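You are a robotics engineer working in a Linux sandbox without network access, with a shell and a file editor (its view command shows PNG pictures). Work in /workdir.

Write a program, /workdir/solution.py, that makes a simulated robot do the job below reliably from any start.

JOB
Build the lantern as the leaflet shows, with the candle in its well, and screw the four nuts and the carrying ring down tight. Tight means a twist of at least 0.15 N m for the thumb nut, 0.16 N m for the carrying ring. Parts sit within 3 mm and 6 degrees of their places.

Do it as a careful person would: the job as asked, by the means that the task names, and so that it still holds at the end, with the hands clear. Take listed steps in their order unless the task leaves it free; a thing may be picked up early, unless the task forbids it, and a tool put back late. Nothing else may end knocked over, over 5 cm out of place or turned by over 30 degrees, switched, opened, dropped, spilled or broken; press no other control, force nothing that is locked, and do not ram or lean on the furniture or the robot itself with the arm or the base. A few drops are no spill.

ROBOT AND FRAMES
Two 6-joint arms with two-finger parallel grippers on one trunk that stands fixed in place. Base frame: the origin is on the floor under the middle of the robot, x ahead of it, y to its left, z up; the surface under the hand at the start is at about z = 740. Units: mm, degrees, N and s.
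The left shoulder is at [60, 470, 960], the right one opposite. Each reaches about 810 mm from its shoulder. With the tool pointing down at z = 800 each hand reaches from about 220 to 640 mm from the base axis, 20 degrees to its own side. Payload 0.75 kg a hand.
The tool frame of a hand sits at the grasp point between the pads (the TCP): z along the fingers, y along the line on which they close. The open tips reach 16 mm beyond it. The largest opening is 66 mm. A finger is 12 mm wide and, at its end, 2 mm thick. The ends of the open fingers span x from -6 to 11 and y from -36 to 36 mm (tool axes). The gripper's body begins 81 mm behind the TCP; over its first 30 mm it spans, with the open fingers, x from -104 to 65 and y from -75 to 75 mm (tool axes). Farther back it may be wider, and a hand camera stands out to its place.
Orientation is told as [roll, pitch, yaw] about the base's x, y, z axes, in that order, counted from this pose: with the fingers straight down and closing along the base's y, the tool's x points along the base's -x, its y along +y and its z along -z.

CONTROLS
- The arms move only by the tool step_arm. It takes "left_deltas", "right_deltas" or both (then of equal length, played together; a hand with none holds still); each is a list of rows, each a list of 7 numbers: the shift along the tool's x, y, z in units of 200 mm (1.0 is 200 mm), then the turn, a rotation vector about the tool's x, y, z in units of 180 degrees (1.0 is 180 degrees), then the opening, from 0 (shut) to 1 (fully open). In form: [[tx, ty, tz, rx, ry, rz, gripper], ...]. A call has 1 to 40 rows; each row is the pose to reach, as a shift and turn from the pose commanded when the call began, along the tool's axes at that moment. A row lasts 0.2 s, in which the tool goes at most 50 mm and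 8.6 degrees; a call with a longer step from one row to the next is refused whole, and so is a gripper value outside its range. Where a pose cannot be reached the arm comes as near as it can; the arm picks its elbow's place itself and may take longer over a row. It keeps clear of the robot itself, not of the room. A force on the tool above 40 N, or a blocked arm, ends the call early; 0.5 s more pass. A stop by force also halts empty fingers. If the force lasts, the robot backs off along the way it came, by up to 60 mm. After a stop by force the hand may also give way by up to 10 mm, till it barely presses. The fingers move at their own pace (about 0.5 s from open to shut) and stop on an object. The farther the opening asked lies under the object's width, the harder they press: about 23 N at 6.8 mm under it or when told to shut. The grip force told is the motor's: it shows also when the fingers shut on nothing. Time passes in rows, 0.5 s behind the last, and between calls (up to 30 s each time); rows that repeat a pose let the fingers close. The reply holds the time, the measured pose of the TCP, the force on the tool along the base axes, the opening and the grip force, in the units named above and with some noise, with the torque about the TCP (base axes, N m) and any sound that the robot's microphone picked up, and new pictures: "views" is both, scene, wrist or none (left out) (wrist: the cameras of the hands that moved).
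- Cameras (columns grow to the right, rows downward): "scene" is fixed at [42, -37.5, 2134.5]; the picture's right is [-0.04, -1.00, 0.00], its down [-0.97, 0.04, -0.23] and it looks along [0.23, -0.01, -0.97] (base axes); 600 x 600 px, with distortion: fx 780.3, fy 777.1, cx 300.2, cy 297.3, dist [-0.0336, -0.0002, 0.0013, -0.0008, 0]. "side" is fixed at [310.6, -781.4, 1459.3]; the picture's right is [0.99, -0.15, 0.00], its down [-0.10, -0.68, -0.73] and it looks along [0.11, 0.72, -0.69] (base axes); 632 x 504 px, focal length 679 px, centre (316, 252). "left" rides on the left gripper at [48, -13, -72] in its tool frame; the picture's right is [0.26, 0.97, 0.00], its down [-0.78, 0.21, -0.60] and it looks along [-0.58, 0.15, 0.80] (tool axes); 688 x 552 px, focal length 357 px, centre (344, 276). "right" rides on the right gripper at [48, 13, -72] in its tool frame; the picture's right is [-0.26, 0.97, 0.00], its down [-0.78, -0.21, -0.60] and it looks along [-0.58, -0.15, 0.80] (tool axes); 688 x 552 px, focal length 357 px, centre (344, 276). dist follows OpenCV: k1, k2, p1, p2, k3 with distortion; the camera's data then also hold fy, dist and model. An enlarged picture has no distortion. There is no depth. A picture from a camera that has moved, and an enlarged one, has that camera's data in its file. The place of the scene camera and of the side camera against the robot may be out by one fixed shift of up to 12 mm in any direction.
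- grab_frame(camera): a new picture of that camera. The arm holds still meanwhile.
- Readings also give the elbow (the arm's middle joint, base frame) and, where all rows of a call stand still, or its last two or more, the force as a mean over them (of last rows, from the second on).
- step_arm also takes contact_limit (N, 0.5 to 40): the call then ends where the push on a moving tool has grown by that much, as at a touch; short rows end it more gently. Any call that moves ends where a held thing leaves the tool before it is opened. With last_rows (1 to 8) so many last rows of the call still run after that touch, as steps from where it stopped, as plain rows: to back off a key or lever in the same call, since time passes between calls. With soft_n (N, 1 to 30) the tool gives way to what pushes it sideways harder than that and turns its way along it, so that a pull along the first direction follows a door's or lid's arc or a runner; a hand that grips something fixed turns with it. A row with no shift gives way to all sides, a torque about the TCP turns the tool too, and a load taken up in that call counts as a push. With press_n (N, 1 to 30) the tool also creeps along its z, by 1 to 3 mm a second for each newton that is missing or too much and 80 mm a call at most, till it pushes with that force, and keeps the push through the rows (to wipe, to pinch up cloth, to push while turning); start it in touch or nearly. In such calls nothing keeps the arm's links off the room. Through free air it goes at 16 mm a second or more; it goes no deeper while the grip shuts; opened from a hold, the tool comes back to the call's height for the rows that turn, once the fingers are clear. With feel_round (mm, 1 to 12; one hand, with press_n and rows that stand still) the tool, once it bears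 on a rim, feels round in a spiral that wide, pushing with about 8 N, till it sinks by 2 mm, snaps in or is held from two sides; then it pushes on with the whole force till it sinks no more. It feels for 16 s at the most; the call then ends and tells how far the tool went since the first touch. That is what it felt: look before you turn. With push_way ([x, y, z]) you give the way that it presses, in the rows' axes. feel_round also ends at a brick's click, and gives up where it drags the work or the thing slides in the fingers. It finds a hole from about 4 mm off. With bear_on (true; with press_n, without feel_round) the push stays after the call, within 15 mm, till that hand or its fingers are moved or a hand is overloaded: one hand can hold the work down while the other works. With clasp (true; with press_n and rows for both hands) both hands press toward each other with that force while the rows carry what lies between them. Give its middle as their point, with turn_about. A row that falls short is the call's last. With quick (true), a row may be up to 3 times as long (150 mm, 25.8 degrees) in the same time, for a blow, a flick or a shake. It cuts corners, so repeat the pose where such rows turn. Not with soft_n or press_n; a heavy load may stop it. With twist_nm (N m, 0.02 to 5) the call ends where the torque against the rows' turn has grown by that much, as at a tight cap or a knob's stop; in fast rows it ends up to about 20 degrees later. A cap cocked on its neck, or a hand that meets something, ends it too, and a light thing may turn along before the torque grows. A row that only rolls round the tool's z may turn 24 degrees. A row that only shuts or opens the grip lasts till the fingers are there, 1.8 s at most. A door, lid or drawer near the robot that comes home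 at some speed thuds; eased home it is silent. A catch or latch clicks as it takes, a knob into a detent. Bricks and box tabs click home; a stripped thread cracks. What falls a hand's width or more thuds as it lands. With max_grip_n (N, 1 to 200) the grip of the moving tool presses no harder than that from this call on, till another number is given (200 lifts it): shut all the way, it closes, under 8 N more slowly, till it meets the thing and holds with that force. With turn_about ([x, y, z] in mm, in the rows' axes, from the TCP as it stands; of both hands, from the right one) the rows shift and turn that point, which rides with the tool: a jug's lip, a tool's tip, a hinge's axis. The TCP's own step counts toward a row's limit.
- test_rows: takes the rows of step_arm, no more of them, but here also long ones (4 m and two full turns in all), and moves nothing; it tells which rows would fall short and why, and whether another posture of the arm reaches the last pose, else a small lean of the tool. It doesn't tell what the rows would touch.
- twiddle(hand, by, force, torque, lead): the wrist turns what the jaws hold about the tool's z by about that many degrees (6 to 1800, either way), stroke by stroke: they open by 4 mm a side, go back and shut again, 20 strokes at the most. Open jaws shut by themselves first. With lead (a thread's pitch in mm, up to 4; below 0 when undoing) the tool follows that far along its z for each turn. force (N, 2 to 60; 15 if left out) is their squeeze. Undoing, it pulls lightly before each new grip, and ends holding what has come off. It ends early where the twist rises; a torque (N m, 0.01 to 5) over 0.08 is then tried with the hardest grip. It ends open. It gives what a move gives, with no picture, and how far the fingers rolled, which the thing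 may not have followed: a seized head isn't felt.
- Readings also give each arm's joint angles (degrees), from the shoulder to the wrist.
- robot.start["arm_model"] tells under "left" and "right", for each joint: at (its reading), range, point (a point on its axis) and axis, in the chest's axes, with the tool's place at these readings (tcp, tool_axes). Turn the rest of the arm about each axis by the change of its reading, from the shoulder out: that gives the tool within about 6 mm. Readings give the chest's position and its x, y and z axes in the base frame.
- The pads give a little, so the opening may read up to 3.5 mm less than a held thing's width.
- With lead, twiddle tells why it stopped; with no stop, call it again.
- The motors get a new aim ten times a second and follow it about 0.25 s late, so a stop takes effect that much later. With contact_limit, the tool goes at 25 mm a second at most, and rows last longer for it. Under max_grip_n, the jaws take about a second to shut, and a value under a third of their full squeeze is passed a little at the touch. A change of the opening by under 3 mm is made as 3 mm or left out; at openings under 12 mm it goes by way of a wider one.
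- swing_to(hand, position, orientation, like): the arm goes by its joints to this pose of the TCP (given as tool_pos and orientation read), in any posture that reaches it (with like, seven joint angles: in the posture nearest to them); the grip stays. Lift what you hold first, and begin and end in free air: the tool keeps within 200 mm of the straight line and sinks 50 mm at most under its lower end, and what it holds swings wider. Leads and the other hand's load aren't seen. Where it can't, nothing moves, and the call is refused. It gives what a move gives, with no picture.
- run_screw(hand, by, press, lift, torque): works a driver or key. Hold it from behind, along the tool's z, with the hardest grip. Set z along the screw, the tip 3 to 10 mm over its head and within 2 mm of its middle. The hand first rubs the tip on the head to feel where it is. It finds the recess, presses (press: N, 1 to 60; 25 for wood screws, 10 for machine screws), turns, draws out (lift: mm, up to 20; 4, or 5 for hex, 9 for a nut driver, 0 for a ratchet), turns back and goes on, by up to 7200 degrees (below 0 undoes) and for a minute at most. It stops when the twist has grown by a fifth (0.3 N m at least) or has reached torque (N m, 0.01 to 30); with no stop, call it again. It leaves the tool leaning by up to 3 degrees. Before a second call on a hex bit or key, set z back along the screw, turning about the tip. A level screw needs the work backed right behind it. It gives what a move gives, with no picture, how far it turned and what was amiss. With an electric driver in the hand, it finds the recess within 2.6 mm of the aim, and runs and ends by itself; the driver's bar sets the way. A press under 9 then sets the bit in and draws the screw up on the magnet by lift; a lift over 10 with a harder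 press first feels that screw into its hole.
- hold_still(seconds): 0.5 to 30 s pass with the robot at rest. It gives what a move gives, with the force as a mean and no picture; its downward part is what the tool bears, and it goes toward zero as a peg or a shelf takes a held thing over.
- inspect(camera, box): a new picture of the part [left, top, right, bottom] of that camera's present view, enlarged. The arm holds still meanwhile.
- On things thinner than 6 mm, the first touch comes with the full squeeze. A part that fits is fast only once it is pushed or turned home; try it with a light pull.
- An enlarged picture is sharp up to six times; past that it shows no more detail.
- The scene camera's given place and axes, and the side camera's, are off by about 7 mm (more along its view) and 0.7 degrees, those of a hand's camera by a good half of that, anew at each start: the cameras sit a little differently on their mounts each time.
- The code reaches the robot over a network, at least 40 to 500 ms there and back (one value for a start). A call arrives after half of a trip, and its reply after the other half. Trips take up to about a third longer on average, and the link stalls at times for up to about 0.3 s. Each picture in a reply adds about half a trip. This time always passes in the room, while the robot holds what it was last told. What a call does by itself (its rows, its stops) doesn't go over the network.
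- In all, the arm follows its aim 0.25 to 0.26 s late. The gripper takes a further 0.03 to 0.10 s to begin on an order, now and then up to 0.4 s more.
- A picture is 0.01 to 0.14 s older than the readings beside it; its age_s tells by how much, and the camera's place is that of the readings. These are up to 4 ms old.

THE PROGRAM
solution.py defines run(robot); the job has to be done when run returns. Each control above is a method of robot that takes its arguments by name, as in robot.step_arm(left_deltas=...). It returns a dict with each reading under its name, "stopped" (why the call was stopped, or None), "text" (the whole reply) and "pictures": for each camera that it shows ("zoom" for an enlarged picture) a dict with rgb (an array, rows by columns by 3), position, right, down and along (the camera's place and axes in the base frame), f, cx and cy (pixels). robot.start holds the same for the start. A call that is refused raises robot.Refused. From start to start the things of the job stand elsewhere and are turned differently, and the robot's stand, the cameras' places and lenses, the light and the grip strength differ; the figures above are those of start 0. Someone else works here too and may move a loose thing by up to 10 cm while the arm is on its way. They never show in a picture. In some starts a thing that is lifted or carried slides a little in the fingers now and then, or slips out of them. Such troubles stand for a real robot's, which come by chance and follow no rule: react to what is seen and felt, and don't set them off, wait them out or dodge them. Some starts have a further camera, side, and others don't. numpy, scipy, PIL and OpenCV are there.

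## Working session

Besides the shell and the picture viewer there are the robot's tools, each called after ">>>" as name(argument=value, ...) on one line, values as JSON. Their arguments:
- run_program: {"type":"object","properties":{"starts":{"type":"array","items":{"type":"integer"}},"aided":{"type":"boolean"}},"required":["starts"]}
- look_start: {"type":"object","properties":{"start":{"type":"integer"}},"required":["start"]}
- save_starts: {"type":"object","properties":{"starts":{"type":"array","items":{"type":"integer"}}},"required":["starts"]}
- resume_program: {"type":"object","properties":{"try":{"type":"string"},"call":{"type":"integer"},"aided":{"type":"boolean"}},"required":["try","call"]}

Start 0 reads:
time_s: 0.0
left_tool_pos: [366.3, 200.3, 1003.0]
left_orientation: [0.6, 0.6, -0.2]
left_contact_force: [-0.2, 0.6, -0.3]
left_moment: [0.01, 0.0, 0.05]
left_finger_gap: 66.0
left_grip_force: 0.0
left_joint angles: [41.4, 10.7, 0.0, 87.3, 0.0, 83.0, 41.1]
left_elbow: [146.1, 395.0, 1243.9]
right_tool_pos: [334.7, -112.3, 1027.8]
right_orientation: [-0.7, 0.5, 0.2]
right_contact_force: [0.5, 0.6, -0.9]
right_moment: [0.0, -0.01, -0.03]
right_finger_gap: 66.0
right_grip_force: 0.1
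right_joint angles: [52.5, 19.0, 0.0, 70.4, 0.0, 91.5, 52.2]
right_elbow: [154.0, -347.9, 1224.1]
chest position: [-0.0, 0.2, 960.0]
chest axes: [[1.0, -0.0002, 0.0], [0.0002, 1.0, 0.0], [0.0, 0.0, 1.0]]
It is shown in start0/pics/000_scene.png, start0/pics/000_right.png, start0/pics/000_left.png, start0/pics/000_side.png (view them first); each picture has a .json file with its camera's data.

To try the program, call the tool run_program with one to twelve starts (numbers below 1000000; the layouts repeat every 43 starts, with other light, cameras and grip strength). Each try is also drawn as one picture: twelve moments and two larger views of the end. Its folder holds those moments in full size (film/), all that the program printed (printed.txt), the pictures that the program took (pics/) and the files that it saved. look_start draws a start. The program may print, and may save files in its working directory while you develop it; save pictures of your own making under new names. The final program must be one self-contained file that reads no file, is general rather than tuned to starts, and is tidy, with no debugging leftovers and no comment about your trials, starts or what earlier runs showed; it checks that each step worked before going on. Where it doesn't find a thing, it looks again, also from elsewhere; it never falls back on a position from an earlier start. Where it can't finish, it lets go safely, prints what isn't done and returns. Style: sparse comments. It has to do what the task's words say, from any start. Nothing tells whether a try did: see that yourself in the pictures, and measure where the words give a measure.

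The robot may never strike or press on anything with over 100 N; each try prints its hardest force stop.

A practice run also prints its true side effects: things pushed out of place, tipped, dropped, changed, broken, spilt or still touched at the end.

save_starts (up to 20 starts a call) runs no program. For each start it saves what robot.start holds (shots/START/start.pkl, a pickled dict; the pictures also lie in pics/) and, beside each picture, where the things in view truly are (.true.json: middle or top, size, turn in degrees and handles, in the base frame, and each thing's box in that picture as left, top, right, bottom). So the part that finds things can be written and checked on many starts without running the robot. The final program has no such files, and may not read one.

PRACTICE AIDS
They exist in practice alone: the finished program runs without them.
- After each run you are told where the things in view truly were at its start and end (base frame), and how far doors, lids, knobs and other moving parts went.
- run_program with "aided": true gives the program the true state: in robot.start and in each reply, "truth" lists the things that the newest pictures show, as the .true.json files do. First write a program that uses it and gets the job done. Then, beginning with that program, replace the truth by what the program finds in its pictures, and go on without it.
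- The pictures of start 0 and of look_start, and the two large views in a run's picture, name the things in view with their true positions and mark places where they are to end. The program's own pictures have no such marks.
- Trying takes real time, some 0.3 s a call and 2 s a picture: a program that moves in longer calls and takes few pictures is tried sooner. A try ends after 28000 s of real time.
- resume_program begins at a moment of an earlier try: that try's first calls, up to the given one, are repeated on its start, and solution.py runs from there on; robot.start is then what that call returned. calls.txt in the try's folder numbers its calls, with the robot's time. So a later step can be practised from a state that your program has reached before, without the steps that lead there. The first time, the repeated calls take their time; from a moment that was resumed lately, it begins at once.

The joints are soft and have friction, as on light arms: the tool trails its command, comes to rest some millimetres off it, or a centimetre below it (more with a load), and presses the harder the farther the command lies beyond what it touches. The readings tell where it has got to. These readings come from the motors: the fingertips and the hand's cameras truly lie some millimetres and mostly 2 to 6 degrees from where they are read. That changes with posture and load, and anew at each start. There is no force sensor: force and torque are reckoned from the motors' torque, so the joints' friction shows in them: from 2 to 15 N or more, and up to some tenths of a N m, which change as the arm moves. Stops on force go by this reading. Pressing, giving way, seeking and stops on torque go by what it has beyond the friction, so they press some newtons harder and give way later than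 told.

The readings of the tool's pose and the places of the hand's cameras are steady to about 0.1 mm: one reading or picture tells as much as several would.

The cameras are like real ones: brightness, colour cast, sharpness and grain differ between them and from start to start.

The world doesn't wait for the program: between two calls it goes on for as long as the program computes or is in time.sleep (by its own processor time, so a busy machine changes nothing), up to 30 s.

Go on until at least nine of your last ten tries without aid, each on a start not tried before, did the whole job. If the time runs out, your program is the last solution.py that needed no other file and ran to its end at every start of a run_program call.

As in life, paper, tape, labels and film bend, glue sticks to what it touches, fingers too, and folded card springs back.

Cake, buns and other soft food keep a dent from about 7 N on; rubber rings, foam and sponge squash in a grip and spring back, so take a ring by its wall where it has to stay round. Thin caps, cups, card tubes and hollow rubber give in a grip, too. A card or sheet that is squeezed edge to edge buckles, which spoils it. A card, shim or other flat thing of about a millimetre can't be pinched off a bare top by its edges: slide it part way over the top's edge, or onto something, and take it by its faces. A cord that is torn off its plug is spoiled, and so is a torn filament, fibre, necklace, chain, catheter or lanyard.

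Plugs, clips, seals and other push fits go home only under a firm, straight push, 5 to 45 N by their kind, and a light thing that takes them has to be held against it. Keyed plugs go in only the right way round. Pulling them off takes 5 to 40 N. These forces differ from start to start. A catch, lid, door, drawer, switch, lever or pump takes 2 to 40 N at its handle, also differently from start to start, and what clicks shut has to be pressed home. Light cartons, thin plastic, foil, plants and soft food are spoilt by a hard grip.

```bash
cd /workdir; ls -laR . | head -60; nproc; free -g; python3 -V; for f in start0/pics/*.json; do echo $f; cat $f; echo; done
```

```text
.:
total 16
drwxr-xr-x  4 agent agent 4096 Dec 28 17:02 .
drwxr-xr-x 22 root  root  4096 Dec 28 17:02 ..
drwxr-xr-x  2 agent agent 4096 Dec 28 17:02 pics
drwxr-xr-x  3 agent agent 4096 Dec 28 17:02 start0

./pics:
total 8
drwxr-xr-x 2 agent agent 4096 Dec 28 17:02 .
drwxr-xr-x 4 agent agent 4096 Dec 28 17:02 ..

./start0:
total 12
drwxr-xr-x 3 agent agent 4096 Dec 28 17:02 .
drwxr-xr-x 4 agent agent 4096 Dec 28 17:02 ..
drwxr-xr-x 2 agent agent 4096 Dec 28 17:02 pics

./start0/pics:
total 1900
drwxr-xr-x 2 agent agent   4096 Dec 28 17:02 .
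drwxr-xr-x 3 agent agent   4096 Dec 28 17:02 ..
-rw-r--r-- 1 agent agent    195 Jan  1  1970 000_left.json
-rw-r--r-- 1 agent agent 471489 Jan  1  1970 000_left.png
-rw-r--r-- 1 agent agent    195 Jan  1  1970 000_right.json
-rw-r--r-- 1 agent agent 578104 Jan  1  1970 000_right.png
-rw-r--r-- 1 agent agent    274 Jan  1  1970 000_scene.json
-rw-r--r-- 1 agent agent 431655 Jan  1  1970 000_scene.png
-rw-r--r-- 1 agent agent    197 Jan  1  1970 000_side.json
-rw-r--r-- 1 agent agent 428701 Jan  1  1970 000_side.png
2
               total        used        free      shared  buff/cache   available
Mem:               3           0           3           0           0           3
Swap:              0           0           0
Python 3.13.15
start0/pics/000_left.json
{"position": [319.0, 186.8, 1076.0], "right": [-0.2541, 0.9671, 0.0134], "down": [0.7822, 0.1973, 0.591], "along": [0.5689, 0.1607, -0.8066], "f": 356.8, "cx": 344.0, "cy": 276.0, "age_s": 0.044}
start0/pics/000_right.json
{"position": [286.0, -98.2, 1099.8], "right": [0.2505, 0.968, -0.0131], "down": [0.7811, -0.1942, 0.5935], "along": [0.572, -0.1589, -0.8047], "f": 356.8, "cx": 344.0, "cy": 276.0, "age_s": 0.04}
start0/pics/000_scene.json
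{"position": [42.0, -37.5, 2134.5], "right": [-0.037, -0.9993, 0.0], "down": [-0.9727, 0.036, -0.2295], "along": [0.2293, -0.0085, -0.9733], "f": 780.3, "cx": 300.2, "cy": 297.3, "fy": 777.1, "dist": [-0.0336, -0.0002, 0.0013, -0.0008, 0], "model": "radial", "age_s": 0.047}
start0/pics/000_side.json
{"position": [310.6, -781.4, 1459.3], "right": [0.9886, -0.1506, 0.0], "down": [-0.1034, -0.6787, -0.7271], "along": [0.1095, 0.7188, -0.6866], "f": 679.0, "cx": 316.0, "cy": 252.0, "age_s": 0.053}
```

View /workdir/start0/pics/000_scene.png

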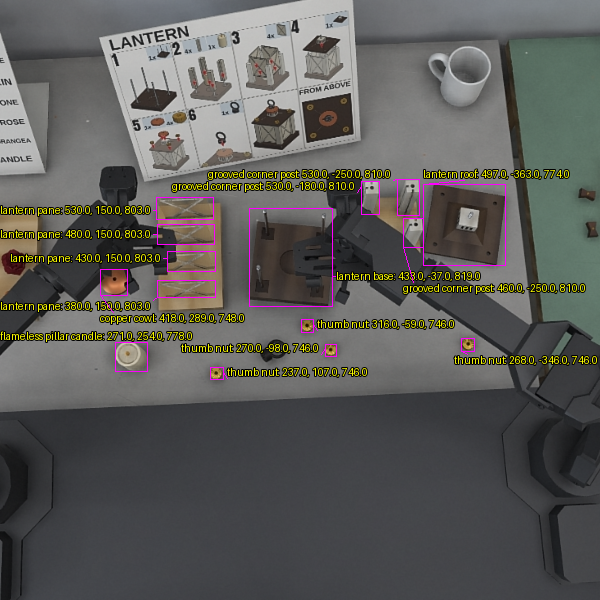

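View /workdir/start0/pics/000_right.png

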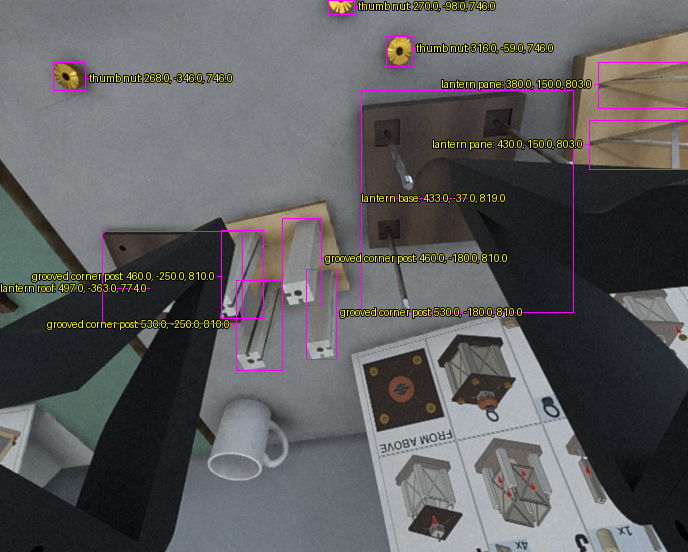

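View /workdir/start0/pics/000_left.png

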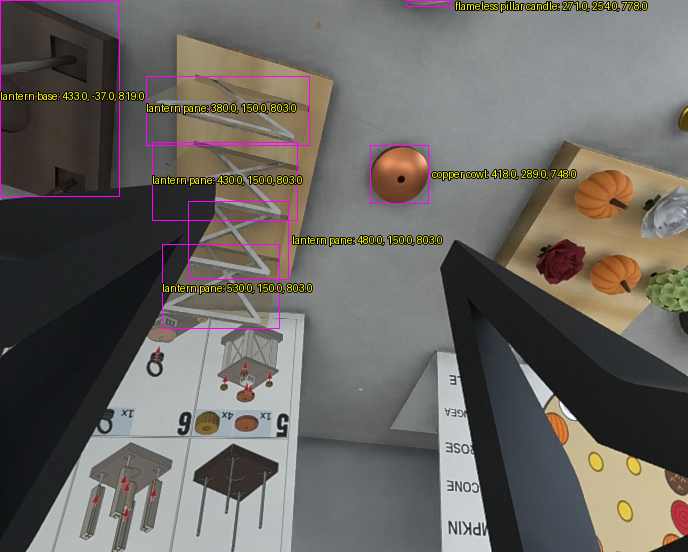

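View /workdir/start0/pics/000_side.png

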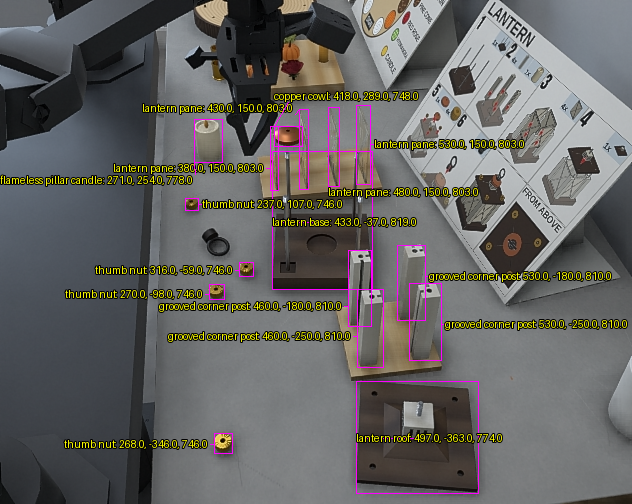

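>>> save_starts(starts=[0,1,2,3,4,5,6,7,8,9,10,11,12,13,14,15,16,17,18,19])

```text
shots/0: start.pkl, pics/000_scene.true.json, pics/000_right.true.json, pics/000_left.true.json, pics/000_side.true.json
shots/1: start.pkl, pics/000_scene.true.json, pics/000_right.true.json, pics/000_left.true.json, pics/000_side.true.json
shots/2: start.pkl, pics/000_scene.true.json, pics/000_right.true.json, pics/000_left.true.json, pics/000_side.true.json
shots/3: start.pkl, pics/000_scene.true.json, pics/000_right.true.json, pics/000_left.true.json, pics/000_side.true.json
shots/4: start.pkl, pics/000_scene.true.json, pics/000_right.true.json, pics/000_left.true.json, pics/000_side.true.json
shots/5: start.pkl, pics/000_scene.true.json, pics/000_right.true.json, pics/000_left.true.json, pics/000_side.true.json
shots/6: start.pkl, pics/000_scene.true.json, pics/000_right.true.json, pics/000_left.true.json, pics/000_side.true.json
shots/7: start.pkl, pics/000_scene.true.json, pics/000_right.true.json, pics/000_left.true.json, pics/000_side.true.json
shots/8: start.pkl, pics/000_scene.true.json, pics/000_right.true.json, pics/000_left.true.json, pics/000_side.true.json
shots/9: start.pkl, pics/000_scene.true.json, pics/000_right.true.json, pics/000_left.true.json, pics/000_side.true.json
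shots/10: start.pkl, pics/000_scene.true.json, pics/000_right.true.json, pics/000_left.true.json, pics/000_side.true.json
shots/11: start.pkl, pics/000_scene.true.json, pics/000_right.true.json, pics/000_left.true.json, pics/000_side.true.json
shots/12: start.pkl, pics/000_scene.true.json, pics/000_right.true.json, pics/000_left.true.json, pics/000_side.true.json
shots/13: start.pkl, pics/000_scene.true.json, pics/000_right.true.json, pics/000_left.true.json, pics/000_side.true.json
shots/14: start.pkl, pics/000_scene.true.json, pics/000_right.true.json, pics/000_left.true.json, pics/000_side.true.json
shots/15: start.pkl, pics/000_scene.true.json, pics/000_right.true.json, pics/000_left.true.json, pics/000_side.true.json
shots/16: start.pkl, pics/000_scene.true.json, pics/000_right.true.json, pics/000_left.true.json, pics/000_side.true.json
shots/17: start.pkl, pics/000_scene.true.json, pics/000_right.true.json, pics/000_left.true.json, pics/000_side.true.json
shots/18: start.pkl, pics/000_scene.true.json, pics/000_right.true.json, pics/000_left.true.json, pics/000_side.true.json
shots/19: start.pkl, pics/000_scene.true.json, pics/000_right.true.json, pics/000_left.true.json, pics/000_side.true.json
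```

```bash
cd /workdir; ls shots/0 shots/0/pics; cat shots/0/pics/000_scene.true.json; echo; python3 -c "
import pickle
d=pickle.load(open('shots/0/start.pkl','rb'))
for k,v in d.items():
    if k=='pictures':
        for c,p in v.items(): print(c,{a:(b if a!='rgb' else b.shape) for a,b in p.items()})
    else: print(k,repr(v))
"; pip list 2>/dev/null
```

```text
shots/0:
pics
start.pkl

shots/0/pics:
000_left.json
000_left.png
000_left.true.json
000_right.json
000_right.png
000_right.true.json
000_scene.json
000_scene.png
000_scene.true.json
000_side.json
000_side.png
000_side.true.json
{"time_s": 0.0, "things": [{"name": "lantern base", "centre": [433.0, -37.0, 819.0], "size": [144.0, 144.0, 157.0], "yaw": 172.0, "tilt": 0, "foot_top_z": [740.0, 897.0], "box": [249, 208, 332, 306]}, {"name": "grooved corner post", "centre": [460.0, -180.0, 810.0], "size": [22.0, 22.0, 120.0], "yaw": -90.0, "tilt": 0, "foot_top_z": [750.0, 870.0]}, {"name": "lantern pane", "centre": [380.0, 150.0, 803.0], "size": [87.0, 3.0, 114.0], "yaw": -90.0, "tilt": 0, "foot_top_z": [746.0, 859.0], "box": [157, 280, 215, 297]}, {"name": "grooved corner post", "centre": [530.0, -180.0, 810.0], "size": [22.0, 22.0, 120.0], "yaw": 0.0, "tilt": 0, "foot_top_z": [750.0, 870.0], "box": [361, 181, 379, 214]}, {"name": "lantern pane", "centre": [430.0, 150.0, 803.0], "size": [87.0, 3.0, 114.0], "yaw": -90.0, "tilt": 0, "foot_top_z": [746.0, 859.0], "box": [167, 251, 215, 271]}, {"name": "grooved corner post", "centre": [460.0, -250.0, 810.0], "size": [22.0, 22.0, 120.0], "yaw": 0.0, "tilt": 0, "foot_top_z": [750.0, 870.0], "box": [403, 218, 423, 247]}, {"name": "lantern pane", "centre": [480.0, 150.0, 803.0], "size": [87.0, 3.0, 114.0], "yaw": -90.0, "tilt": 0, "foot_top_z": [746.0, 859.0], "box": [157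, 224, 214, 244]}, {"name": "grooved corner post", "centre": [530.0, -250.0, 810.0], "size": [22.0, 22.0, 120.0], "yaw": 90.0, "tilt": 0, "foot_top_z": [750.0, 870.0], "box": [397, 179, 419, 215]}, {"name": "lantern pane", "centre": [530.0, 150.0, 803.0], "size": [87.0, 3.0, 114.0], "yaw": -90.0, "tilt": 0, "foot_top_z": [746.0, 859.0], "box": [156, 197, 213, 219]}, {"name": "flameless pillar candle", "centre": [271.0, 254.0, 778.0], "size": [44.0, 44.0, 76.0], "yaw": -132.0, "tilt": 0, "foot_top_z": [740.0, 816.0], "box": [115, 342, 147, 371]}, {"name": "lantern roof", "centre": [497.0, -363.0, 774.0], "size": [136.0, 136.0, 68.0], "yaw": 167.0, "tilt": 0, "foot_top_z": [740.0, 808.0], "box": [423, 184, 505, 265]}, {"name": "copper cowl", "centre": [418.0, 289.0, 748.0], "size": [54.0, 54.0, 16.0], "yaw": 6.0, "tilt": 0, "foot_top_z": [740.0, 756.0], "box": [100, 269, 127, 295]}, {"name": "thumb nut", "centre": [316.0, -59.0, 746.0], "size": [21.0, 21.0, 13.0], "yaw": 127.0, "tilt": 0, "foot_top_z": [740.0, 753.0], "box": [301, 319, 313, 332]}, {"name": "thumb nut", "centre": [268.0, -346.0, 746.0], "size": [21.0, 21.0, 13.0], "yaw": -88.0, "tilt": 0, "foot_top_z": [740.0, 753.0], "box": [461, 338, 474, 351]}, {"name": "thumb nut", "centre": [237.0, 107.0, 746.0], "size": [21.0, 21.0, 13.0], "yaw": 133.0, "tilt": 0, "foot_top_z": [740.0, 753.0], "box": [210, 367, 223, 379]}, {"name": "thumb nut", "centre": [270.0, -98.0, 746.0], "size": [21.0, 21.0, 13.0], "yaw": 33.0, "tilt": 0, "foot_top_z": [740.0, 753.0], "box": [325, 344, 336, 356]}]}
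stopped None
text 'time_s: 0.0\nleft_tool_pos: [366.3, 200.3, 1003.0]\nleft_orientation: [0.6, 0.6, -0.2]\nleft_contact_force: [-0.2, 0.6, -0.3]\nleft_moment: [0.01, 0.0, 0.05]\nleft_finger_gap: 66.0\nleft_grip_force: 0.0\nleft_joint angles: [41.4, 10.7, 0.0, 87.3, 0.0, 83.0, 41.1]\nleft_elbow: [146.1, 395.0, 1243.9]\nright_tool_pos: [334.7, -112.3, 1027.8]\nright_orientation: [-0.7, 0.5, 0.2]\nright_contact_force: [0.5, 0.6, -0.9]\nright_moment: [0.0, -0.01, -0.03]\nright_finger_gap: 66.0\nright_grip_force: 0.1\nright_joint angles: [52.5, 19.0, 0.0, 70.4, 0.0, 91.5, 52.2]\nright_elbow: [154.0, -347.9, 1224.1]\nchest position: [-0.0, 0.2, 960.0]\nchest axes: [[1.0, -0.0002, 0.0], [0.0002, 1.0, 0.0], [0.0, 0.0, 1.0]]'
time_s 0.0
left_tool_pos [366.3, 200.3, 1003.0]
left_orientation [0.6, 0.6, -0.2]
left_contact_force [-0.2, 0.6, -0.3]
left_moment [0.01, 0.0, 0.05]
left_finger_gap 66.0
left_grip_force 0.0
left_joint angles [41.4, 10.7, 0.0, 87.3, 0.0, 83.0, 41.1]
left_elbow [146.1, 395.0, 1243.9]
right_tool_pos [334.7, -112.3, 1027.8]
right_orientation [-0.7, 0.5, 0.2]
right_contact_force [0.5, 0.6, -0.9]
right_moment [0.0, -0.01, -0.03]
right_finger_gap 66.0
right_grip_force 0.1
right_joint angles [52.5, 19.0, 0.0, 70.4, 0.0, 91.5, 52.2]
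right_elbow [154.0, -347.9, 1224.1]
chest position [-0.0, 0.2, 960.0]
chest axes [[1.0, -0.0002, 0.0], [0.0002, 1.0, 0.0], [0.0, 0.0, 1.0]]
scene {'position': array([  42. ,  -37.5, 2134.5]), 'right': array([-0.037 , -0.9993,  0.    ]), 'down': array([-0.9727,  0.036 , -0.2295]), 'along': array([ 0.2293, -0.0085, -0.9733]), 'f': 780.3, 'cx': 300.2, 'cy': 297.3, 'fy': 777.1, 'dist': array([-0.0336, -0.0002,  0.0013, -0.0008,  0.    ]), 'model': 'radial', 'age_s': 0.047, 'rgb': (600, 600, 3)}
right {'position': array([ 286. ,  -98.2, 1099.8]), 'right': array([ 0.2505,  0.968 , -0.0131]), 'down': array([ 0.7811, -0.1942,  0.5935]), 'along': array([ 0.572 , -0.1589, -0.8047]), 'f': 356.8, 'cx': 344.0, 'cy': 276.0, 'age_s': 0.04, 'rgb': (552, 688, 3)}
left {'position': array([ 319. ,  186.8, 1076. ]), 'right': array([-0.2541,  0.9671,  0.0134]), 'down': array([0.7822, 0.1973, 0.591 ]), 'along': array([ 0.5689,  0.1607, -0.8066]), 'f': 356.8, 'cx': 344.0, 'cy': 276.0, 'age_s': 0.044, 'rgb': (552, 688, 3)}
side {'position': array([ 310.6, -781.4, 1459.3]), 'right': array([ 0.9886, -0.1506,  0.    ]), 'down': array([-0.1034, -0.6787, -0.7271]), 'along': array([ 0.1095,  0.7188, -0.6866]), 'f': 679.0, 'cx': 316.0, 'cy': 252.0, 'age_s': 0.053, 'rgb': (504, 632, 3)}
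arm_model {'left': {'at': [41.39, 10.66, 0.0, 87.25, -0.01, 83.0, 41.15], 'range': [[-175.0, 175.0], [-104.0, 70.0], [0.0, 0.0], [2.0, 178.0], [-175.0, 175.0], [-105.0, 126.0], [-175.0, 175.0]], 'point': [[60.0, 470.0, -48.0], [60.0, 470.0, 0.0], [60.0, 470.0, 0.0], [145.5, 394.6, 283.8], [294.2, 263.6, 256.3], [368.5, 198.1, 242.5], [367.2, 199.2, 137.8]], 'axis': [[0.0, 0.0, -1.0], [0.6612, 0.7502, 0.0], [0.0, 0.0, 0.0], [0.6612, 0.7502, 0.0], [-0.743, 0.6549, 0.1377], [0.6612, 0.7502, 0.0001], [0.0119, -0.0107, 0.9999]], 'slides': [False, False, False, False, False, False, False], 'tcp': [366.1, 200.3, 42.8], 'tool_axes': [[-0.9999, 0.0035, 0.0112], [0.0036, 0.9999, 0.0106], [-0.0111, 0.0107, -0.9999]]}, 'right': {'at': [52.5, 18.98, 0.0, 70.41, -0.03, 91.46, 52.23], 'range': [[-175.0, 175.0], [-104.0, 70.0], [0.0, 0.0], [2.0, 178.0], [-175.0, 175.0], [-105.0, 126.0], [-175.0, 175.0]], 'point': [[60.0, -470.0, -48.1], [60.0, -470.0, 0.0], [60.0, -470.0, 0.0], [153.7, -347.9, 264.3], [275.4, -189.3, 266.4], [336.3, -109.9, 267.5], [335.4, -111.2, 162.8]], 'axis': [[0.0, 0.0, 1.0], [-0.7933, 0.6088, 0.0], [0.0, 0.0, 0.0], [-0.7933, 0.6088, 0.0], [0.6088, 0.7933, 0.0106], [-0.7933, 0.6088, -0.0006], [-0.0087, -0.0122, -0.9999]], 'slides': [False, False, False, False, False, False, False], 'tcp': [334.7, -112.4, 67.8], 'tool_axes': [[-1.0, -0.0039, 0.0079], [-0.004, 0.9999, -0.0122], [-0.0079, -0.0122, -0.9999]]}}
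```

>>> save_starts(starts=[20,21,22,23,24,25,26,27,28,29,30,31,32,33,34,35,36,37,38,39])

```text
shots/20: start.pkl, pics/000_scene.true.json, pics/000_right.true.json, pics/000_left.true.json, pics/000_side.true.json
shots/21: start.pkl, pics/000_scene.true.json, pics/000_right.true.json, pics/000_left.true.json, pics/000_side.true.json
shots/22: start.pkl, pics/000_scene.true.json, pics/000_right.true.json, pics/000_left.true.json, pics/000_side.true.json
shots/23: start.pkl, pics/000_scene.true.json, pics/000_right.true.json, pics/000_left.true.json, pics/000_side.true.json
shots/24: start.pkl, pics/000_scene.true.json, pics/000_right.true.json, pics/000_left.true.json, pics/000_side.true.json
shots/25: start.pkl, pics/000_scene.true.json, pics/000_right.true.json, pics/000_left.true.json, pics/000_side.true.json
shots/26: start.pkl, pics/000_scene.true.json, pics/000_right.true.json, pics/000_left.true.json, pics/000_side.true.json
shots/27: start.pkl, pics/000_scene.true.json, pics/000_right.true.json, pics/000_left.true.json, pics/000_side.true.json
shots/28: start.pkl, pics/000_scene.true.json, pics/000_right.true.json, pics/000_left.true.json, pics/000_side.true.json
shots/29: start.pkl, pics/000_scene.true.json, pics/000_right.true.json, pics/000_left.true.json, pics/000_side.true.json
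shots/30: start.pkl, pics/000_scene.true.json, pics/000_right.true.json, pics/000_left.true.json, pics/000_side.true.json
shots/31: start.pkl, pics/000_scene.true.json, pics/000_right.true.json, pics/000_left.true.json, pics/000_side.true.json
shots/32: start.pkl, pics/000_scene.true.json, pics/000_right.true.json, pics/000_left.true.json, pics/000_side.true.json
shots/33: start.pkl, pics/000_scene.true.json, pics/000_right.true.json, pics/000_left.true.json, pics/000_side.true.json
shots/34: start.pkl, pics/000_scene.true.json, pics/000_right.true.json, pics/000_left.true.json, pics/000_side.true.json
shots/35: start.pkl, pics/000_scene.true.json, pics/000_right.true.json, pics/000_left.true.json, pics/000_side.true.json
shots/36: start.pkl, pics/000_scene.true.json, pics/000_right.true.json, pics/000_left.true.json, pics/000_side.true.json
shots/37: start.pkl, pics/000_scene.true.json, pics/000_right.true.json, pics/000_left.true.json, pics/000_side.true.json
shots/38: start.pkl, pics/000_scene.true.json, pics/000_right.true.json, pics/000_left.true.json, pics/000_side.true.json
shots/39: start.pkl, pics/000_scene.true.json, pics/000_right.true.json, pics/000_left.true.json, pics/000_side.true.json
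```

>>> save_starts(starts=[40,41,42,43,44,45])

```text
shots/40: start.pkl, pics/000_scene.true.json, pics/000_right.true.json, pics/000_left.true.json, pics/000_side.true.json
shots/41: start.pkl, pics/000_scene.true.json, pics/000_right.true.json, pics/000_left.true.json, pics/000_side.true.json
shots/42: start.pkl, pics/000_scene.true.json, pics/000_right.true.json, pics/000_left.true.json, pics/000_side.true.json
shots/43: start.pkl, pics/000_scene.true.json, pics/000_right.true.json, pics/000_left.true.json, pics/000_side.true.json
shots/44: start.pkl, pics/000_scene.true.json, pics/000_right.true.json, pics/000_left.true.json, pics/000_side.true.json
shots/45: start.pkl, pics/000_scene.true.json, pics/000_right.true.json, pics/000_left.true.json, pics/000_side.true.json
```

```bash
cd /workdir; python3 -c "
import numpy,scipy,cv2,PIL; print(numpy.__version__,scipy.__version__,cv2.__version__,PIL.__version__)
"; python3 -c "import matplotlib" ; python3 -c "import torch"; python3 -c "import sklearn"; python3 -c "import mujoco"; which gcc g++ cc
mkdir -p dev view; cat > dev/mont.py <<'E'
import sys,cv2,numpy as np
def mont(files,out,cols,scale=1.0,labels=None):
    ims=[cv2.imread(f) if isinstance(f,str) else f for f in files]
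    h=max(i.shape[0] for i in ims);w=max(i.shape[1] for i in ims)
    rows=(len(ims)+cols-1)//cols
    M=np.zeros((rows*h,cols*w,3),np.uint8)
    for k,i in enumerate(ims):
        r,c=divmod(k,cols); M[r*h:r*h+i.shape[0],c*w:c*w+i.shape[1]]=i
        if labels: cv2.putText(M,str(labels[k]),(c*w+5,r*h+20),0,0.6,(0,255,255),2)
    if scale!=1: M=cv2.resize(M,None,fx=scale,fy=scale,interpolation=cv2.INTER_AREA if scale<1 else cv2.INTER_CUBIC)
    cv2.imwrite(out,M)
if __name__=='__main__':
    mont(sys.argv[4:],sys.argv[1],int(sys.argv[2]),float(sys.argv[3]),[f.split('/')[-1][:-4] for f in sys.argv[4:]])
E
python3 -c "
import sys; sys.path.insert(0,'dev')
from mont import *
mont([cv2.imread(f'shots/{i}/pics/000_scene.png')[:440] for i in range(1,10)],'view/a.png',3,1,list(range(1,10)))
"
```

```text
2.3.5 1.16.1 4.12.0 12.3.0Traceback (most recent call last):
  File "<string>", line 1, in <module>
    import matplotlib
ModuleNotFoundError: No module named 'matplotlib'
Traceback (most recent call last):
  File "<string>", line 1, in <module>
    import torch
ModuleNotFoundError: No module named 'torch'
Traceback (most recent call last):
  File "<string>", line 1, in <module>
    import sklearn
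ModuleNotFoundError: No module named 'sklearn'
which: no gcc in (/usr/local/sbin:/usr/local/bin:/usr/sbin:/usr/bin:/sbin:/bin)
which: no g++ in (/usr/local/sbin:/usr/local/bin:/usr/sbin:/usr/bin:/sbin:/bin)
which: no cc in (/usr/local/sbin:/usr/local/bin:/usr/sbin:/usr/bin:/sbin:/bin)
```

View /workdir/view/a.png

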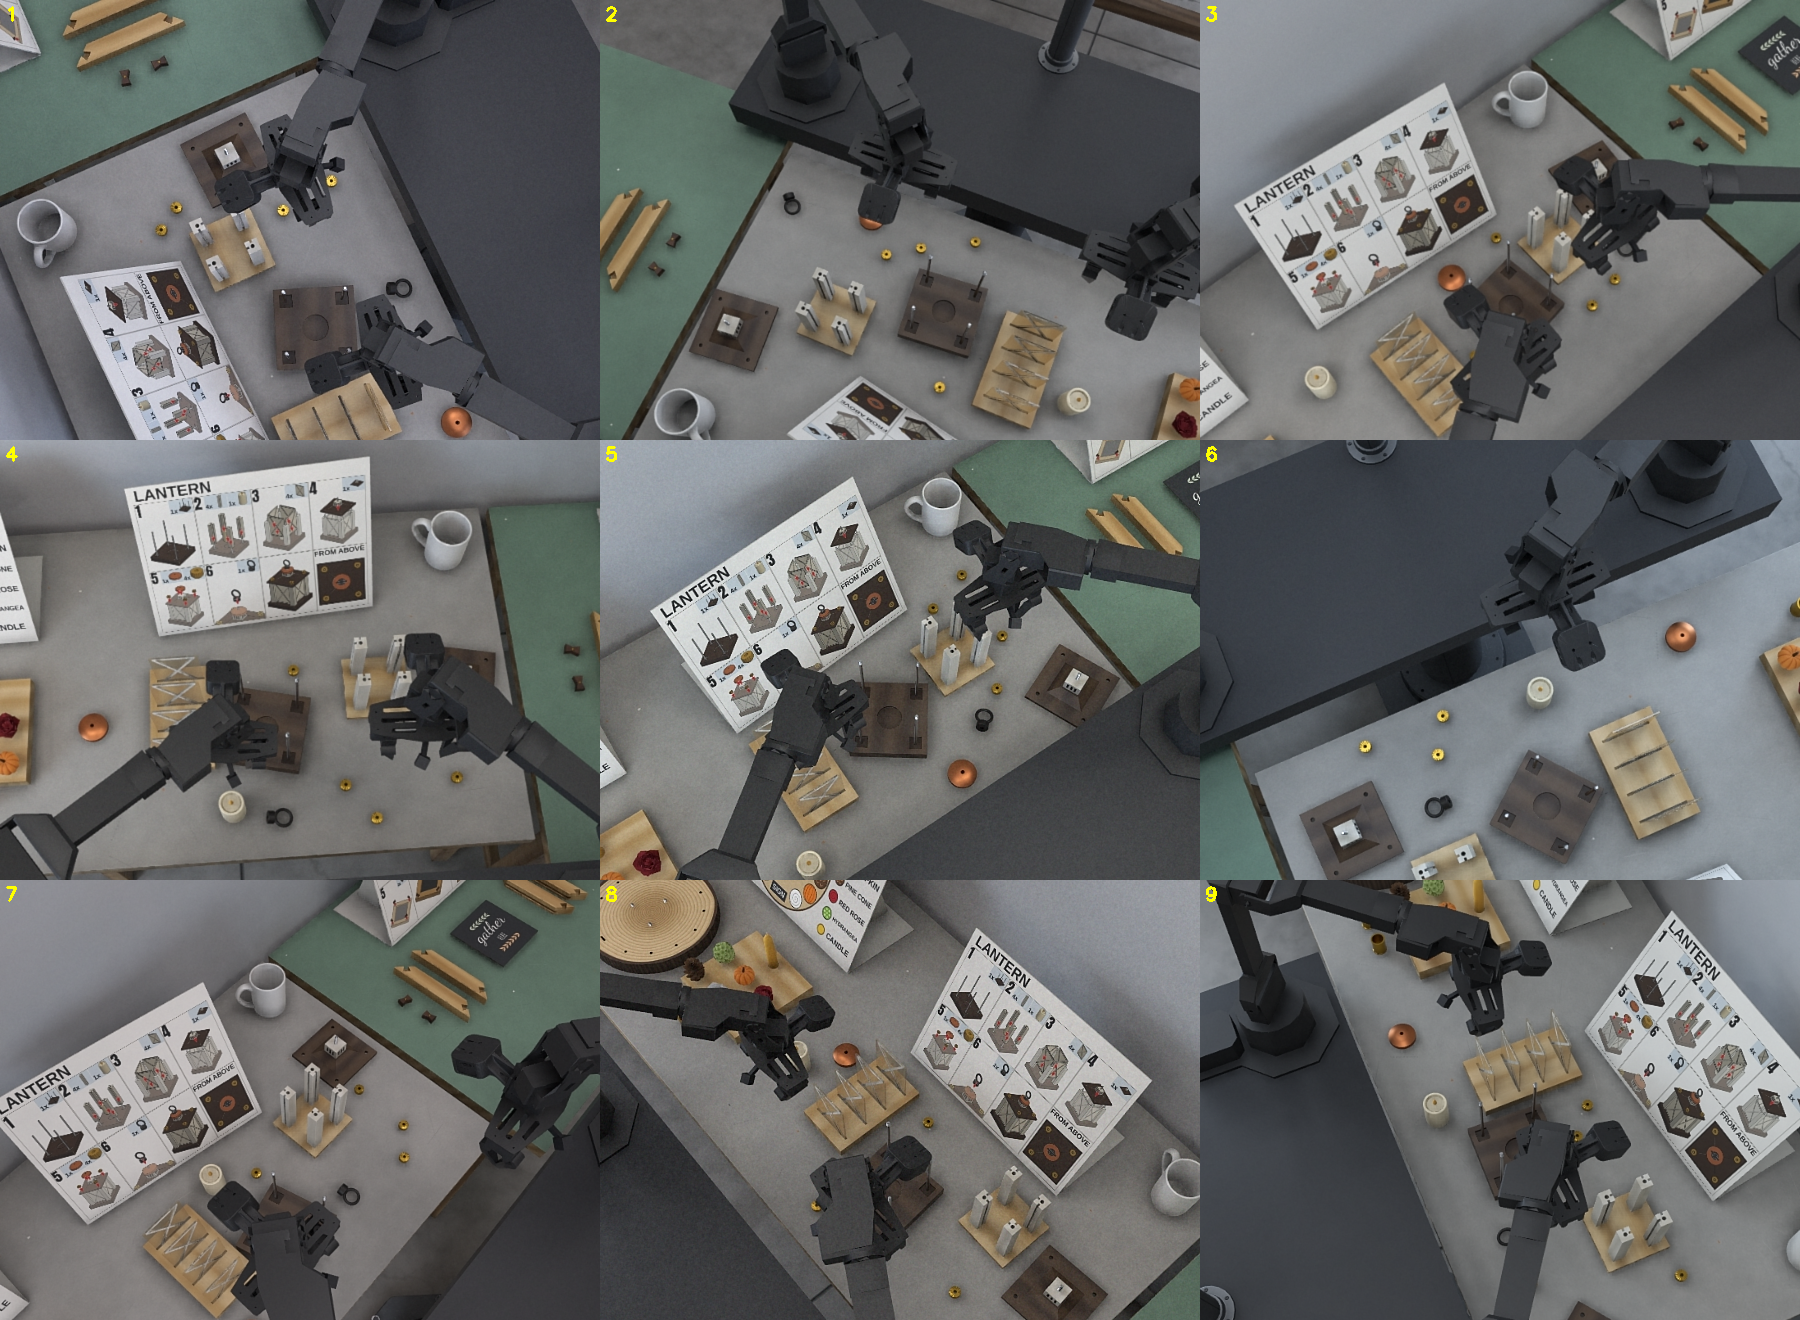

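```bash
cd /workdir; cat > dev/tab.py <<'E'
import json,glob,pickle,numpy as np
short={'lantern base':'B','grooved corner post':'P','lantern pane':'G','flameless pillar candle':'C','lantern roof':'R','copper cowl':'W','thumb nut':'N'}
for s in range(46):
    th={}
    for f in glob.glob(f'shots/{s}/pics/*.true.json'):
        for t in json.load(open(f))['things']:
            th[(t['name'],tuple(t['centre']))]=t
    d=pickle.load(open(f'shots/{s}/start.pkl','rb'))
    out=[]
    for (n,c),t in sorted(th.items()):
        out.append(f"{short.get(n,n)}({c[0]:.0f},{c[1]:.0f}"+(f",{t['yaw']:.0f}" if short.get(n,'') in('B','P','G','R','') else '')+')')
    print(s,'z',set(t['foot_top_z'][0] for t in th.values() if t['name']=='lantern base'),d['pictures']['scene']['position'].round(),'side' in d['pictures'],' '.join(out))
E
python3 dev/tab.py
```

```text
0 z {740.0} [  42.  -38. 2134.] True W(418,289) C(271,254) P(460,-250,0) P(460,-180,-90) P(530,-250,90) P(530,-180,0) B(433,-37,172) G(380,150,-90) G(430,150,-90) G(480,150,-90) G(530,150,-90) R(497,-363,167) N(237,107) N(268,-346) N(270,-98) N(316,-59)
1 z {740.0} [ 466.   77. 2130.] True W(260,235) C(367,300) P(460,-250,0) P(460,-180,-90) P(530,-250,90) P(530,-180,0) B(417,-21,-111) G(380,150,-90) G(430,150,-90) G(480,150,-90) G(530,150,-90) R(432,-372,-177) N(278,-255) N(381,-242) N(557,-329) N(598,-301)
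2 z {740.0} [ 710.   17. 1794.] True W(268,-239) C(480,264) P(460,-250,0) P(460,-180,-90) P(530,-250,90) P(530,-180,0) B(407,-23,-85) G(380,150,-90) G(430,150,-90) G(480,150,-90) G(530,150,-90) R(596,-392,-174) N(237,-17) N(293,-116) N(335,-176) N(547,25)
3 z {740.0} [  52.  310. 2088.] True W(582,-10) C(567,306) P(460,-250,0) P(460,-180,-90) P(530,-250,90) P(530,-180,0) B(456,-52,7) G(380,150,-90) G(430,150,-90) G(480,150,-90) G(530,150,-90) R(563,-374,81) N(359,-173) N(370,-244) N(428,60) N(590,-131)
4 z {740.0} [ -21.   17. 2117.] True W(501,366) C(325,113) P(510,-200,0) P(510,-130,-90) P(580,-200,90) P(580,-130,0) B(471,46,-103) G(430,200,-90) G(480,200,-90) G(530,200,-90) G(580,200,-90) R(546,-322,169) N(292,-141) N(357,-293) N(357,-91) N(588,-12)
5 z {740.0} [ -52.  224. 2050.] True W(239,-92) C(241,231) P(410,-250,0) P(410,-180,-90) P(480,-250,90) P(480,-180,0) B(402,-39,145) G(330,150,-90) G(380,150,-90) G(430,150,-90) G(480,150,-90) R(263,-372,113) N(342,-247) N(428,-324) N(556,-246) N(588,-340)
6 z {740.0} [ 514.  -63. 1935.] True W(312,367) C(310,91) P(510,-200,0) P(510,-130,-90) P(580,-200,90) P(580,-130,0) B(492,23,-141) G(430,200,-90) G(480,200,-90) G(530,200,-90) G(580,200,-90) R(400,-300,-88) N(272,-221) N(276,-77) N(335,-111) N(648,-85)
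7 z {740.0} [ 260.  278. 1739.] True W(389,287) C(647,124) P(560,-150,0) P(560,-80,-90) P(630,-150,90) P(630,-80,0) B(471,101,14) G(480,250,-90) G(530,250,-90) G(580,250,-90) G(630,250,-90) R(672,-277,-91) N(399,-177) N(446,-235) N(571,-240) N(601,51)
8 z {740.0} [  72. -404. 2080.] True W(555,312) C(468,354) P(510,-200,0) P(510,-130,-90) P(580,-200,90) P(580,-130,0) B(424,20,-84) G(430,200,-90) G(480,200,-90) G(530,200,-90) G(580,200,-90) R(521,-323,-84) N(304,87) N(360,-375) N(389,-203) N(578,85)
9 z {740.0} [ 130. -408. 2076.] True W(269,416) C(269,225) P(460,-150,0) P(460,-80,-90) P(530,-150,90) P(530,-80,0) B(379,97,178) G(380,250,-90) G(430,250,-90) G(480,250,-90) G(530,250,-90) R(350,-294,36) N(303,-140) N(493,82) N(539,134) N(548,-229)
10 z {740.0} [ 142.  -90. 1825.] True W(245,-59) C(406,109) P(460,-450,0) P(460,-380,-90) P(530,-450,90) P(530,-380,0) B(358,-222,94) G(380,-50,-90) G(430,-50,-90) G(480,-50,-90) G(530,-50,-90) R(543,-574,176) N(227,-177) N(279,-391) N(316,-452) N(534,-260)
11 z {740.0} [ 158.  854. 1268.] True W(492,342) C(554,-16) P(460,-250,0) P(460,-180,-90) P(530,-250,90) P(530,-180,0) B(367,-11,-147) G(380,150,-90) G(430,150,-90) G(480,150,-90) G(530,150,-90) R(571,-379,-95) N(230,-266) N(231,-132) N(357,-309) N(588,-133)
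12 z {740.0} [ 291.  312. 2176.] True W(246,108) C(388,375) P(460,-250,0) P(460,-180,-90) P(530,-250,90) P(530,-180,0) B(386,-39,-32) G(380,150,-90) G(430,150,-90) G(480,150,-90) G(530,150,-90) R(568,-393,-81) N(228,-145) N(287,-240) N(535,-19) N(553,30)
13 z {740.0} [ 491. -178. 1817.] True W(344,-52) C(285,260) P(460,-300,0) P(460,-230,-90) P(530,-300,90) P(530,-230,0) B(491,-41,-7) G(380,100,-90) G(430,100,-90) G(480,100,-90) G(530,100,-90) R(435,-428,-88) N(233,-344) N(502,-154) N(586,-211) N(643,-344)
14 z {740.0} [ 246.  -64. 1780.] True W(527,401) C(368,162) P(510,-150,0) P(510,-80,-90) P(580,-150,90) P(580,-80,0) B(545,80,-85) G(430,250,-90) G(480,250,-90) G(530,250,-90) G(580,250,-90) R(402,-198,-80) N(281,104) N(299,177) N(319,56) N(414,48)
15 z {740.0} [ 204. -358. 1884.] True W(546,74) C(521,311) P(510,-200,0) P(510,-130,-90) P(580,-200,90) P(580,-130,0) B(389,38,133) G(430,200,-90) G(480,200,-90) G(530,200,-90) G(580,200,-90) R(469,-329,-89) N(275,-289) N(400,-130) N(592,-299) N(648,-180)
16 z {740.0} [  86. -224. 2084.] True W(445,318) C(540,354) P(460,-200,0) P(460,-130,-90) P(530,-200,90) P(530,-130,0) B(392,17,-117) G(380,200,-90) G(430,200,-90) G(480,200,-90) G(530,200,-90) R(413,-299,91) N(224,-67) N(361,-185) N(537,22) N(652,-288)
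17 z {740.0} [-105.  -57. 2153.] True W(547,333) C(287,222) P(510,-250,0) P(510,-180,-90) P(580,-250,90) P(580,-180,0) B(451,-12,31) G(430,150,-90) G(480,150,-90) G(530,150,-90) G(580,150,-90) R(566,-368,154) N(281,-369) N(296,-45) N(367,-187) N(583,-2)
18 z {740.0} [ 166. -210. 1799.] True W(559,204) C(255,24) P(410,-300,0) P(410,-230,-90) P(480,-300,90) P(480,-230,0) B(428,-60,-158) G(330,100,-90) G(380,100,-90) G(430,100,-90) G(480,100,-90) R(390,-414,-89) N(271,-126) N(274,-207) N(296,-284) N(568,-243)
19 z {740.0} [-220.  361. 1922.] True W(261,131) C(535,254) P(460,-300,0) P(460,-230,-90) P(530,-300,90) P(530,-230,0) B(319,-122,69) G(380,100,-90) G(430,100,-90) G(480,100,-90) G(530,100,-90) R(464,-415,-86) N(260,-369) N(271,35) N(322,13) N(392,-314)
20 z {740.0} [ 362.   94. 2171.] True W(333,-47) C(327,325) P(460,-250,0) P(460,-180,-90) P(530,-250,90) P(530,-180,0) B(489,-31,-157) G(380,150,-90) G(430,150,-90) G(480,150,-90) G(530,150,-90) R(367,-374,-85) N(231,-20) N(389,-177) N(533,-400) N(609,-274)
21 z {740.0} [ 232. -747. 1385.] True W(347,343) C(300,251) P(510,-200,0) P(510,-130,-90) P(580,-200,90) P(580,-130,0) B(391,-8,0) G(430,200,-90) G(480,200,-90) G(530,200,-90) G(580,200,-90) R(484,-314,-8) N(285,66) N(306,-182) N(510,-24) N(622,87)
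22 z {740.0} [ 165. -125. 1777.] True W(246,247) C(346,270) P(460,-250,0) P(460,-180,-90) P(530,-250,90) P(530,-180,0) B(508,-22,103) G(380,150,-90) G(430,150,-90) G(480,150,-90) G(530,150,-90) R(506,-369,177) N(292,-21) N(298,-257) N(348,-157) N(376,-25)
23 z {740.0} [ 410. -262. 2122.] True W(261,-57) C(496,180) P(460,-350,0) P(460,-280,-90) P(530,-350,90) P(530,-280,0) B(412,-119,-90) G(380,50,-90) G(430,50,-90) G(480,50,-90) G(530,50,-90) R(453,-476,171) N(330,-362) N(458,-223) N(559,-136) N(612,-303)
24 z {740.0} [  58.  284. 2061.] True W(326,-22) C(501,305) P(460,-250,0) P(460,-180,-90) P(530,-250,90) P(530,-180,0) B(487,-15,-4) G(380,150,-90) G(430,150,-90) G(480,150,-90) G(530,150,-90) R(427,-356,-170) N(262,-134) N(264,-376) N(337,49) N(561,-322)
25 z {740.0} [ 162. -403. 1797.] True W(412,288) C(257,171) P(460,-250,0) P(460,-180,-90) P(530,-250,90) P(530,-180,0) B(468,-23,162) G(380,150,-90) G(430,150,-90) G(480,150,-90) G(530,150,-90) R(510,-401,-136) N(272,-15) N(320,-141) N(599,-162) N(620,-229)
26 z {740.0} [ 611.  -79. 1823.] True W(533,263) C(350,374) P(460,-250,0) P(460,-180,-90) P(530,-250,90) P(530,-180,0) B(328,-21,24) G(380,150,-90) G(430,150,-90) G(480,150,-90) G(530,150,-90) R(435,-378,-88) N(232,-283) N(259,-189) N(395,-148) N(494,-72)
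27 z {740.0} [ 146.  137. 1778.] True W(265,305) C(270,154) P(460,-150,0) P(460,-80,-90) P(530,-150,90) P(530,-80,0) B(318,-13,54) G(380,250,-90) G(430,250,-90) G(480,250,-90) G(530,250,-90) R(530,-285,91) N(259,-171) N(388,-187) N(406,-254) N(474,-21)
28 z {740.0} [ 212.    7. 1844.] True W(461,261) C(342,102) P(560,-350,0) P(560,-280,-90) P(630,-350,90) P(630,-280,0) B(432,-126,112) G(480,50,-90) G(530,50,-90) G(580,50,-90) G(630,50,-90) R(615,-472,-5) N(333,-272) N(376,-282) N(660,-123) N(680,-169)
29 z {740.0} [ -76. -222. 2108.] True W(568,227) C(383,306) P(510,-300,0) P(510,-230,-90) P(580,-300,90) P(580,-230,0) B(457,-74,-4) G(430,100,-90) G(480,100,-90) G(530,100,-90) G(580,100,-90) R(521,-454,-153) N(314,-159) N(330,-255) N(345,-45) N(409,-253)
30 z {740.0} [ 546. -496. 2037.] True W(456,272) C(590,17) P(460,-250,0) P(460,-180,-90) P(530,-250,90) P(530,-180,0) B(384,-32,-78) G(380,150,-90) G(430,150,-90) G(480,150,-90) G(530,150,-90) R(397,-372,14) N(292,177) N(326,-222) N(508,-322) N(533,-20)
31 z {740.0} [ 617. -866. 1836.] True W(621,-21) C(402,371) P(510,-250,0) P(510,-180,-90) P(580,-250,90) P(580,-180,0) B(382,-50,117) G(430,150,-90) G(480,150,-90) G(530,150,-90) G(580,150,-90) R(477,-378,-15) N(295,-184) N(364,-376) N(401,-261) N(640,-311)
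32 z {740.0} [ 174.   98. 1826.] True W(529,6) C(270,331) P(460,-250,0) P(460,-180,-90) P(530,-250,90) P(530,-180,0) B(323,-62,101) G(380,150,-90) G(430,150,-90) G(480,150,-90) G(530,150,-90) R(383,-367,-94) N(232,-380) N(443,-58) N(457,-6) N(542,-314)
33 z {740.0} [ 695.   52. 2118.] True W(314,-117) C(345,287) P(460,-250,0) P(460,-180,-90) P(530,-250,90) P(530,-180,0) B(455,-38,-152) G(380,150,-90) G(430,150,-90) G(480,150,-90) G(530,150,-90) R(308,-351,-113) N(274,-174) N(284,91) N(320,38) N(590,-272)
34 z {740.0} [ 202.  188. 1736.] True W(328,0) C(254,139) P(460,-250,0) P(460,-180,-90) P(530,-250,90) P(530,-180,0) B(481,-28,78) G(380,150,-90) G(430,150,-90) G(480,150,-90) G(530,150,-90) R(424,-374,-87) N(253,-196) N(260,-127) N(369,-200) N(622,-317)
35 z {740.0} [  27.  299. 2125.] True W(397,317) C(300,78) P(510,-200,0) P(510,-130,-90) P(580,-200,90) P(580,-130,0) B(487,12,-109) G(430,200,-90) G(480,200,-90) G(530,200,-90) G(580,200,-90) R(587,-324,123) N(273,-10) N(311,-255) N(348,148) N(351,-124)
36 z {740.0} [ 491.  -82. 2183.] True W(258,292) C(364,276) P(460,-250,0) P(460,-180,-90) P(530,-250,90) P(530,-180,0) B(322,-68,-61) G(380,150,-90) G(430,150,-90) G(480,150,-90) G(530,150,-90) R(477,-407,111) N(302,-340) N(453,-33) N(477,32) N(570,-252)
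37 z {740.0} [ 134.  120. 1779.] True W(382,303) C(249,-8) P(460,-250,0) P(460,-180,-90) P(530,-250,90) P(530,-180,0) B(512,-22,74) G(380,150,-90) G(430,150,-90) G(480,150,-90) G(530,150,-90) R(426,-373,-96) N(312,-338) N(358,-43) N(390,43) N(659,-314)
38 z {740.0} [ 187. -101. 1833.] True W(266,277) C(503,337) P(460,-250,0) P(460,-180,-90) P(530,-250,90) P(530,-180,0) B(483,-8,-62) G(380,150,-90) G(430,150,-90) G(480,150,-90) G(530,150,-90) R(489,-370,-12) N(260,-118) N(305,85) N(312,22) N(350,-248)
39 z {740.0} [ 112.   -0. 1743.] True W(246,333) C(238,182) P(410,-150,0) P(410,-80,-90) P(480,-150,90) P(480,-80,0) B(467,83,103) G(330,250,-90) G(380,250,-90) G(430,250,-90) G(480,250,-90) R(286,-276,-178) N(184,32) N(217,97) N(245,-131) N(544,-44)
40 z {740.0} [ 769. -451. 2120.] True W(412,213) C(313,203) P(460,-350,0) P(460,-280,-90) P(530,-350,90) P(530,-280,0) B(492,-115,-9) G(380,50,-90) G(430,50,-90) G(480,50,-90) G(530,50,-90) R(549,-475,39) N(252,-242) N(314,-166) N(335,-33) N(435,-238)
41 z {740.0} [  98.  167. 2041.] True W(418,4) C(598,343) P(560,-200,0) P(560,-130,-90) P(630,-200,90) P(630,-130,0) B(571,5,107) G(480,200,-90) G(530,200,-90) G(580,200,-90) G(630,200,-90) R(433,-312,167) N(456,-192) N(460,-142) N(564,-275) N(645,-281)
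42 z {740.0} [ 543.   36. 2153.] True W(275,171) C(433,414) P(460,-200,0) P(460,-130,-90) P(530,-200,90) P(530,-130,0) B(390,2,-94) G(380,200,-90) G(430,200,-90) G(480,200,-90) G(530,200,-90) R(435,-328,-88) N(229,-253) N(286,-335) N(340,120) N(542,80)
43 z {740.0} [  18. -208. 1748.] True W(418,289) C(271,254) P(460,-250,0) P(460,-180,-90) P(530,-250,90) P(530,-180,0) B(433,-37,172) G(380,150,-90) G(430,150,-90) G(480,150,-90) G(530,150,-90) R(497,-363,167) N(237,107) N(268,-346) N(270,-98) N(316,-59)
44 z {740.0} [ 148.   67. 1755.] True W(260,235) C(367,300) P(460,-250,0) P(460,-180,-90) P(530,-250,90) P(530,-180,0) B(417,-21,-111) G(380,150,-90) G(430,150,-90) G(480,150,-90) G(530,150,-90) R(432,-372,-177) N(278,-255) N(381,-242) N(557,-329) N(598,-301)
45 z {740.0} [ 544.  142. 1822.] True W(268,-239) C(480,264) P(460,-250,0) P(460,-180,-90) P(530,-250,90) P(530,-180,0) B(407,-23,-85) G(380,150,-90) G(430,150,-90) G(480,150,-90) G(530,150,-90) R(596,-392,-174) N(237,-17) N(293,-116) N(335,-176) N(547,25)
```

```bash
cd /workdir; cat > solution.py <<'E'
import numpy as np, cv2, time
def sv(n,p):
    cv2.imwrite(n+'.png',p['rgb'][...,::-1])
def run(robot):
    print(robot.start.keys())
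    print([m for m in dir(robot) if not m.startswith('_')])
    for t in robot.start.get('truth',[]): print(t)
    for k,(c,b) in enumerate([('scene',[100,20,240,120]),('scene',[230,0,370,100]),('scene',[110,90,250,190]),('scene',[230,70,370,170]),
        ('side',[265,140,385,300]),('side',[335,235,455,385]),('side',[350,375,490,500]),('side',[180,190,280,310]),('side',[255,90,385,210]),('side',[180,105,320,175])]):
        t=time.time()
        r=robot.inspect(camera=c,box=b)
        p=r['pictures']['zoom']
        print(k,time.time()-t,r['text'],{a:(b if a!='rgb' else b.shape) for a,b in p.items()})
        sv(f'z{k}',p)
E
```

```text
(no output)
```

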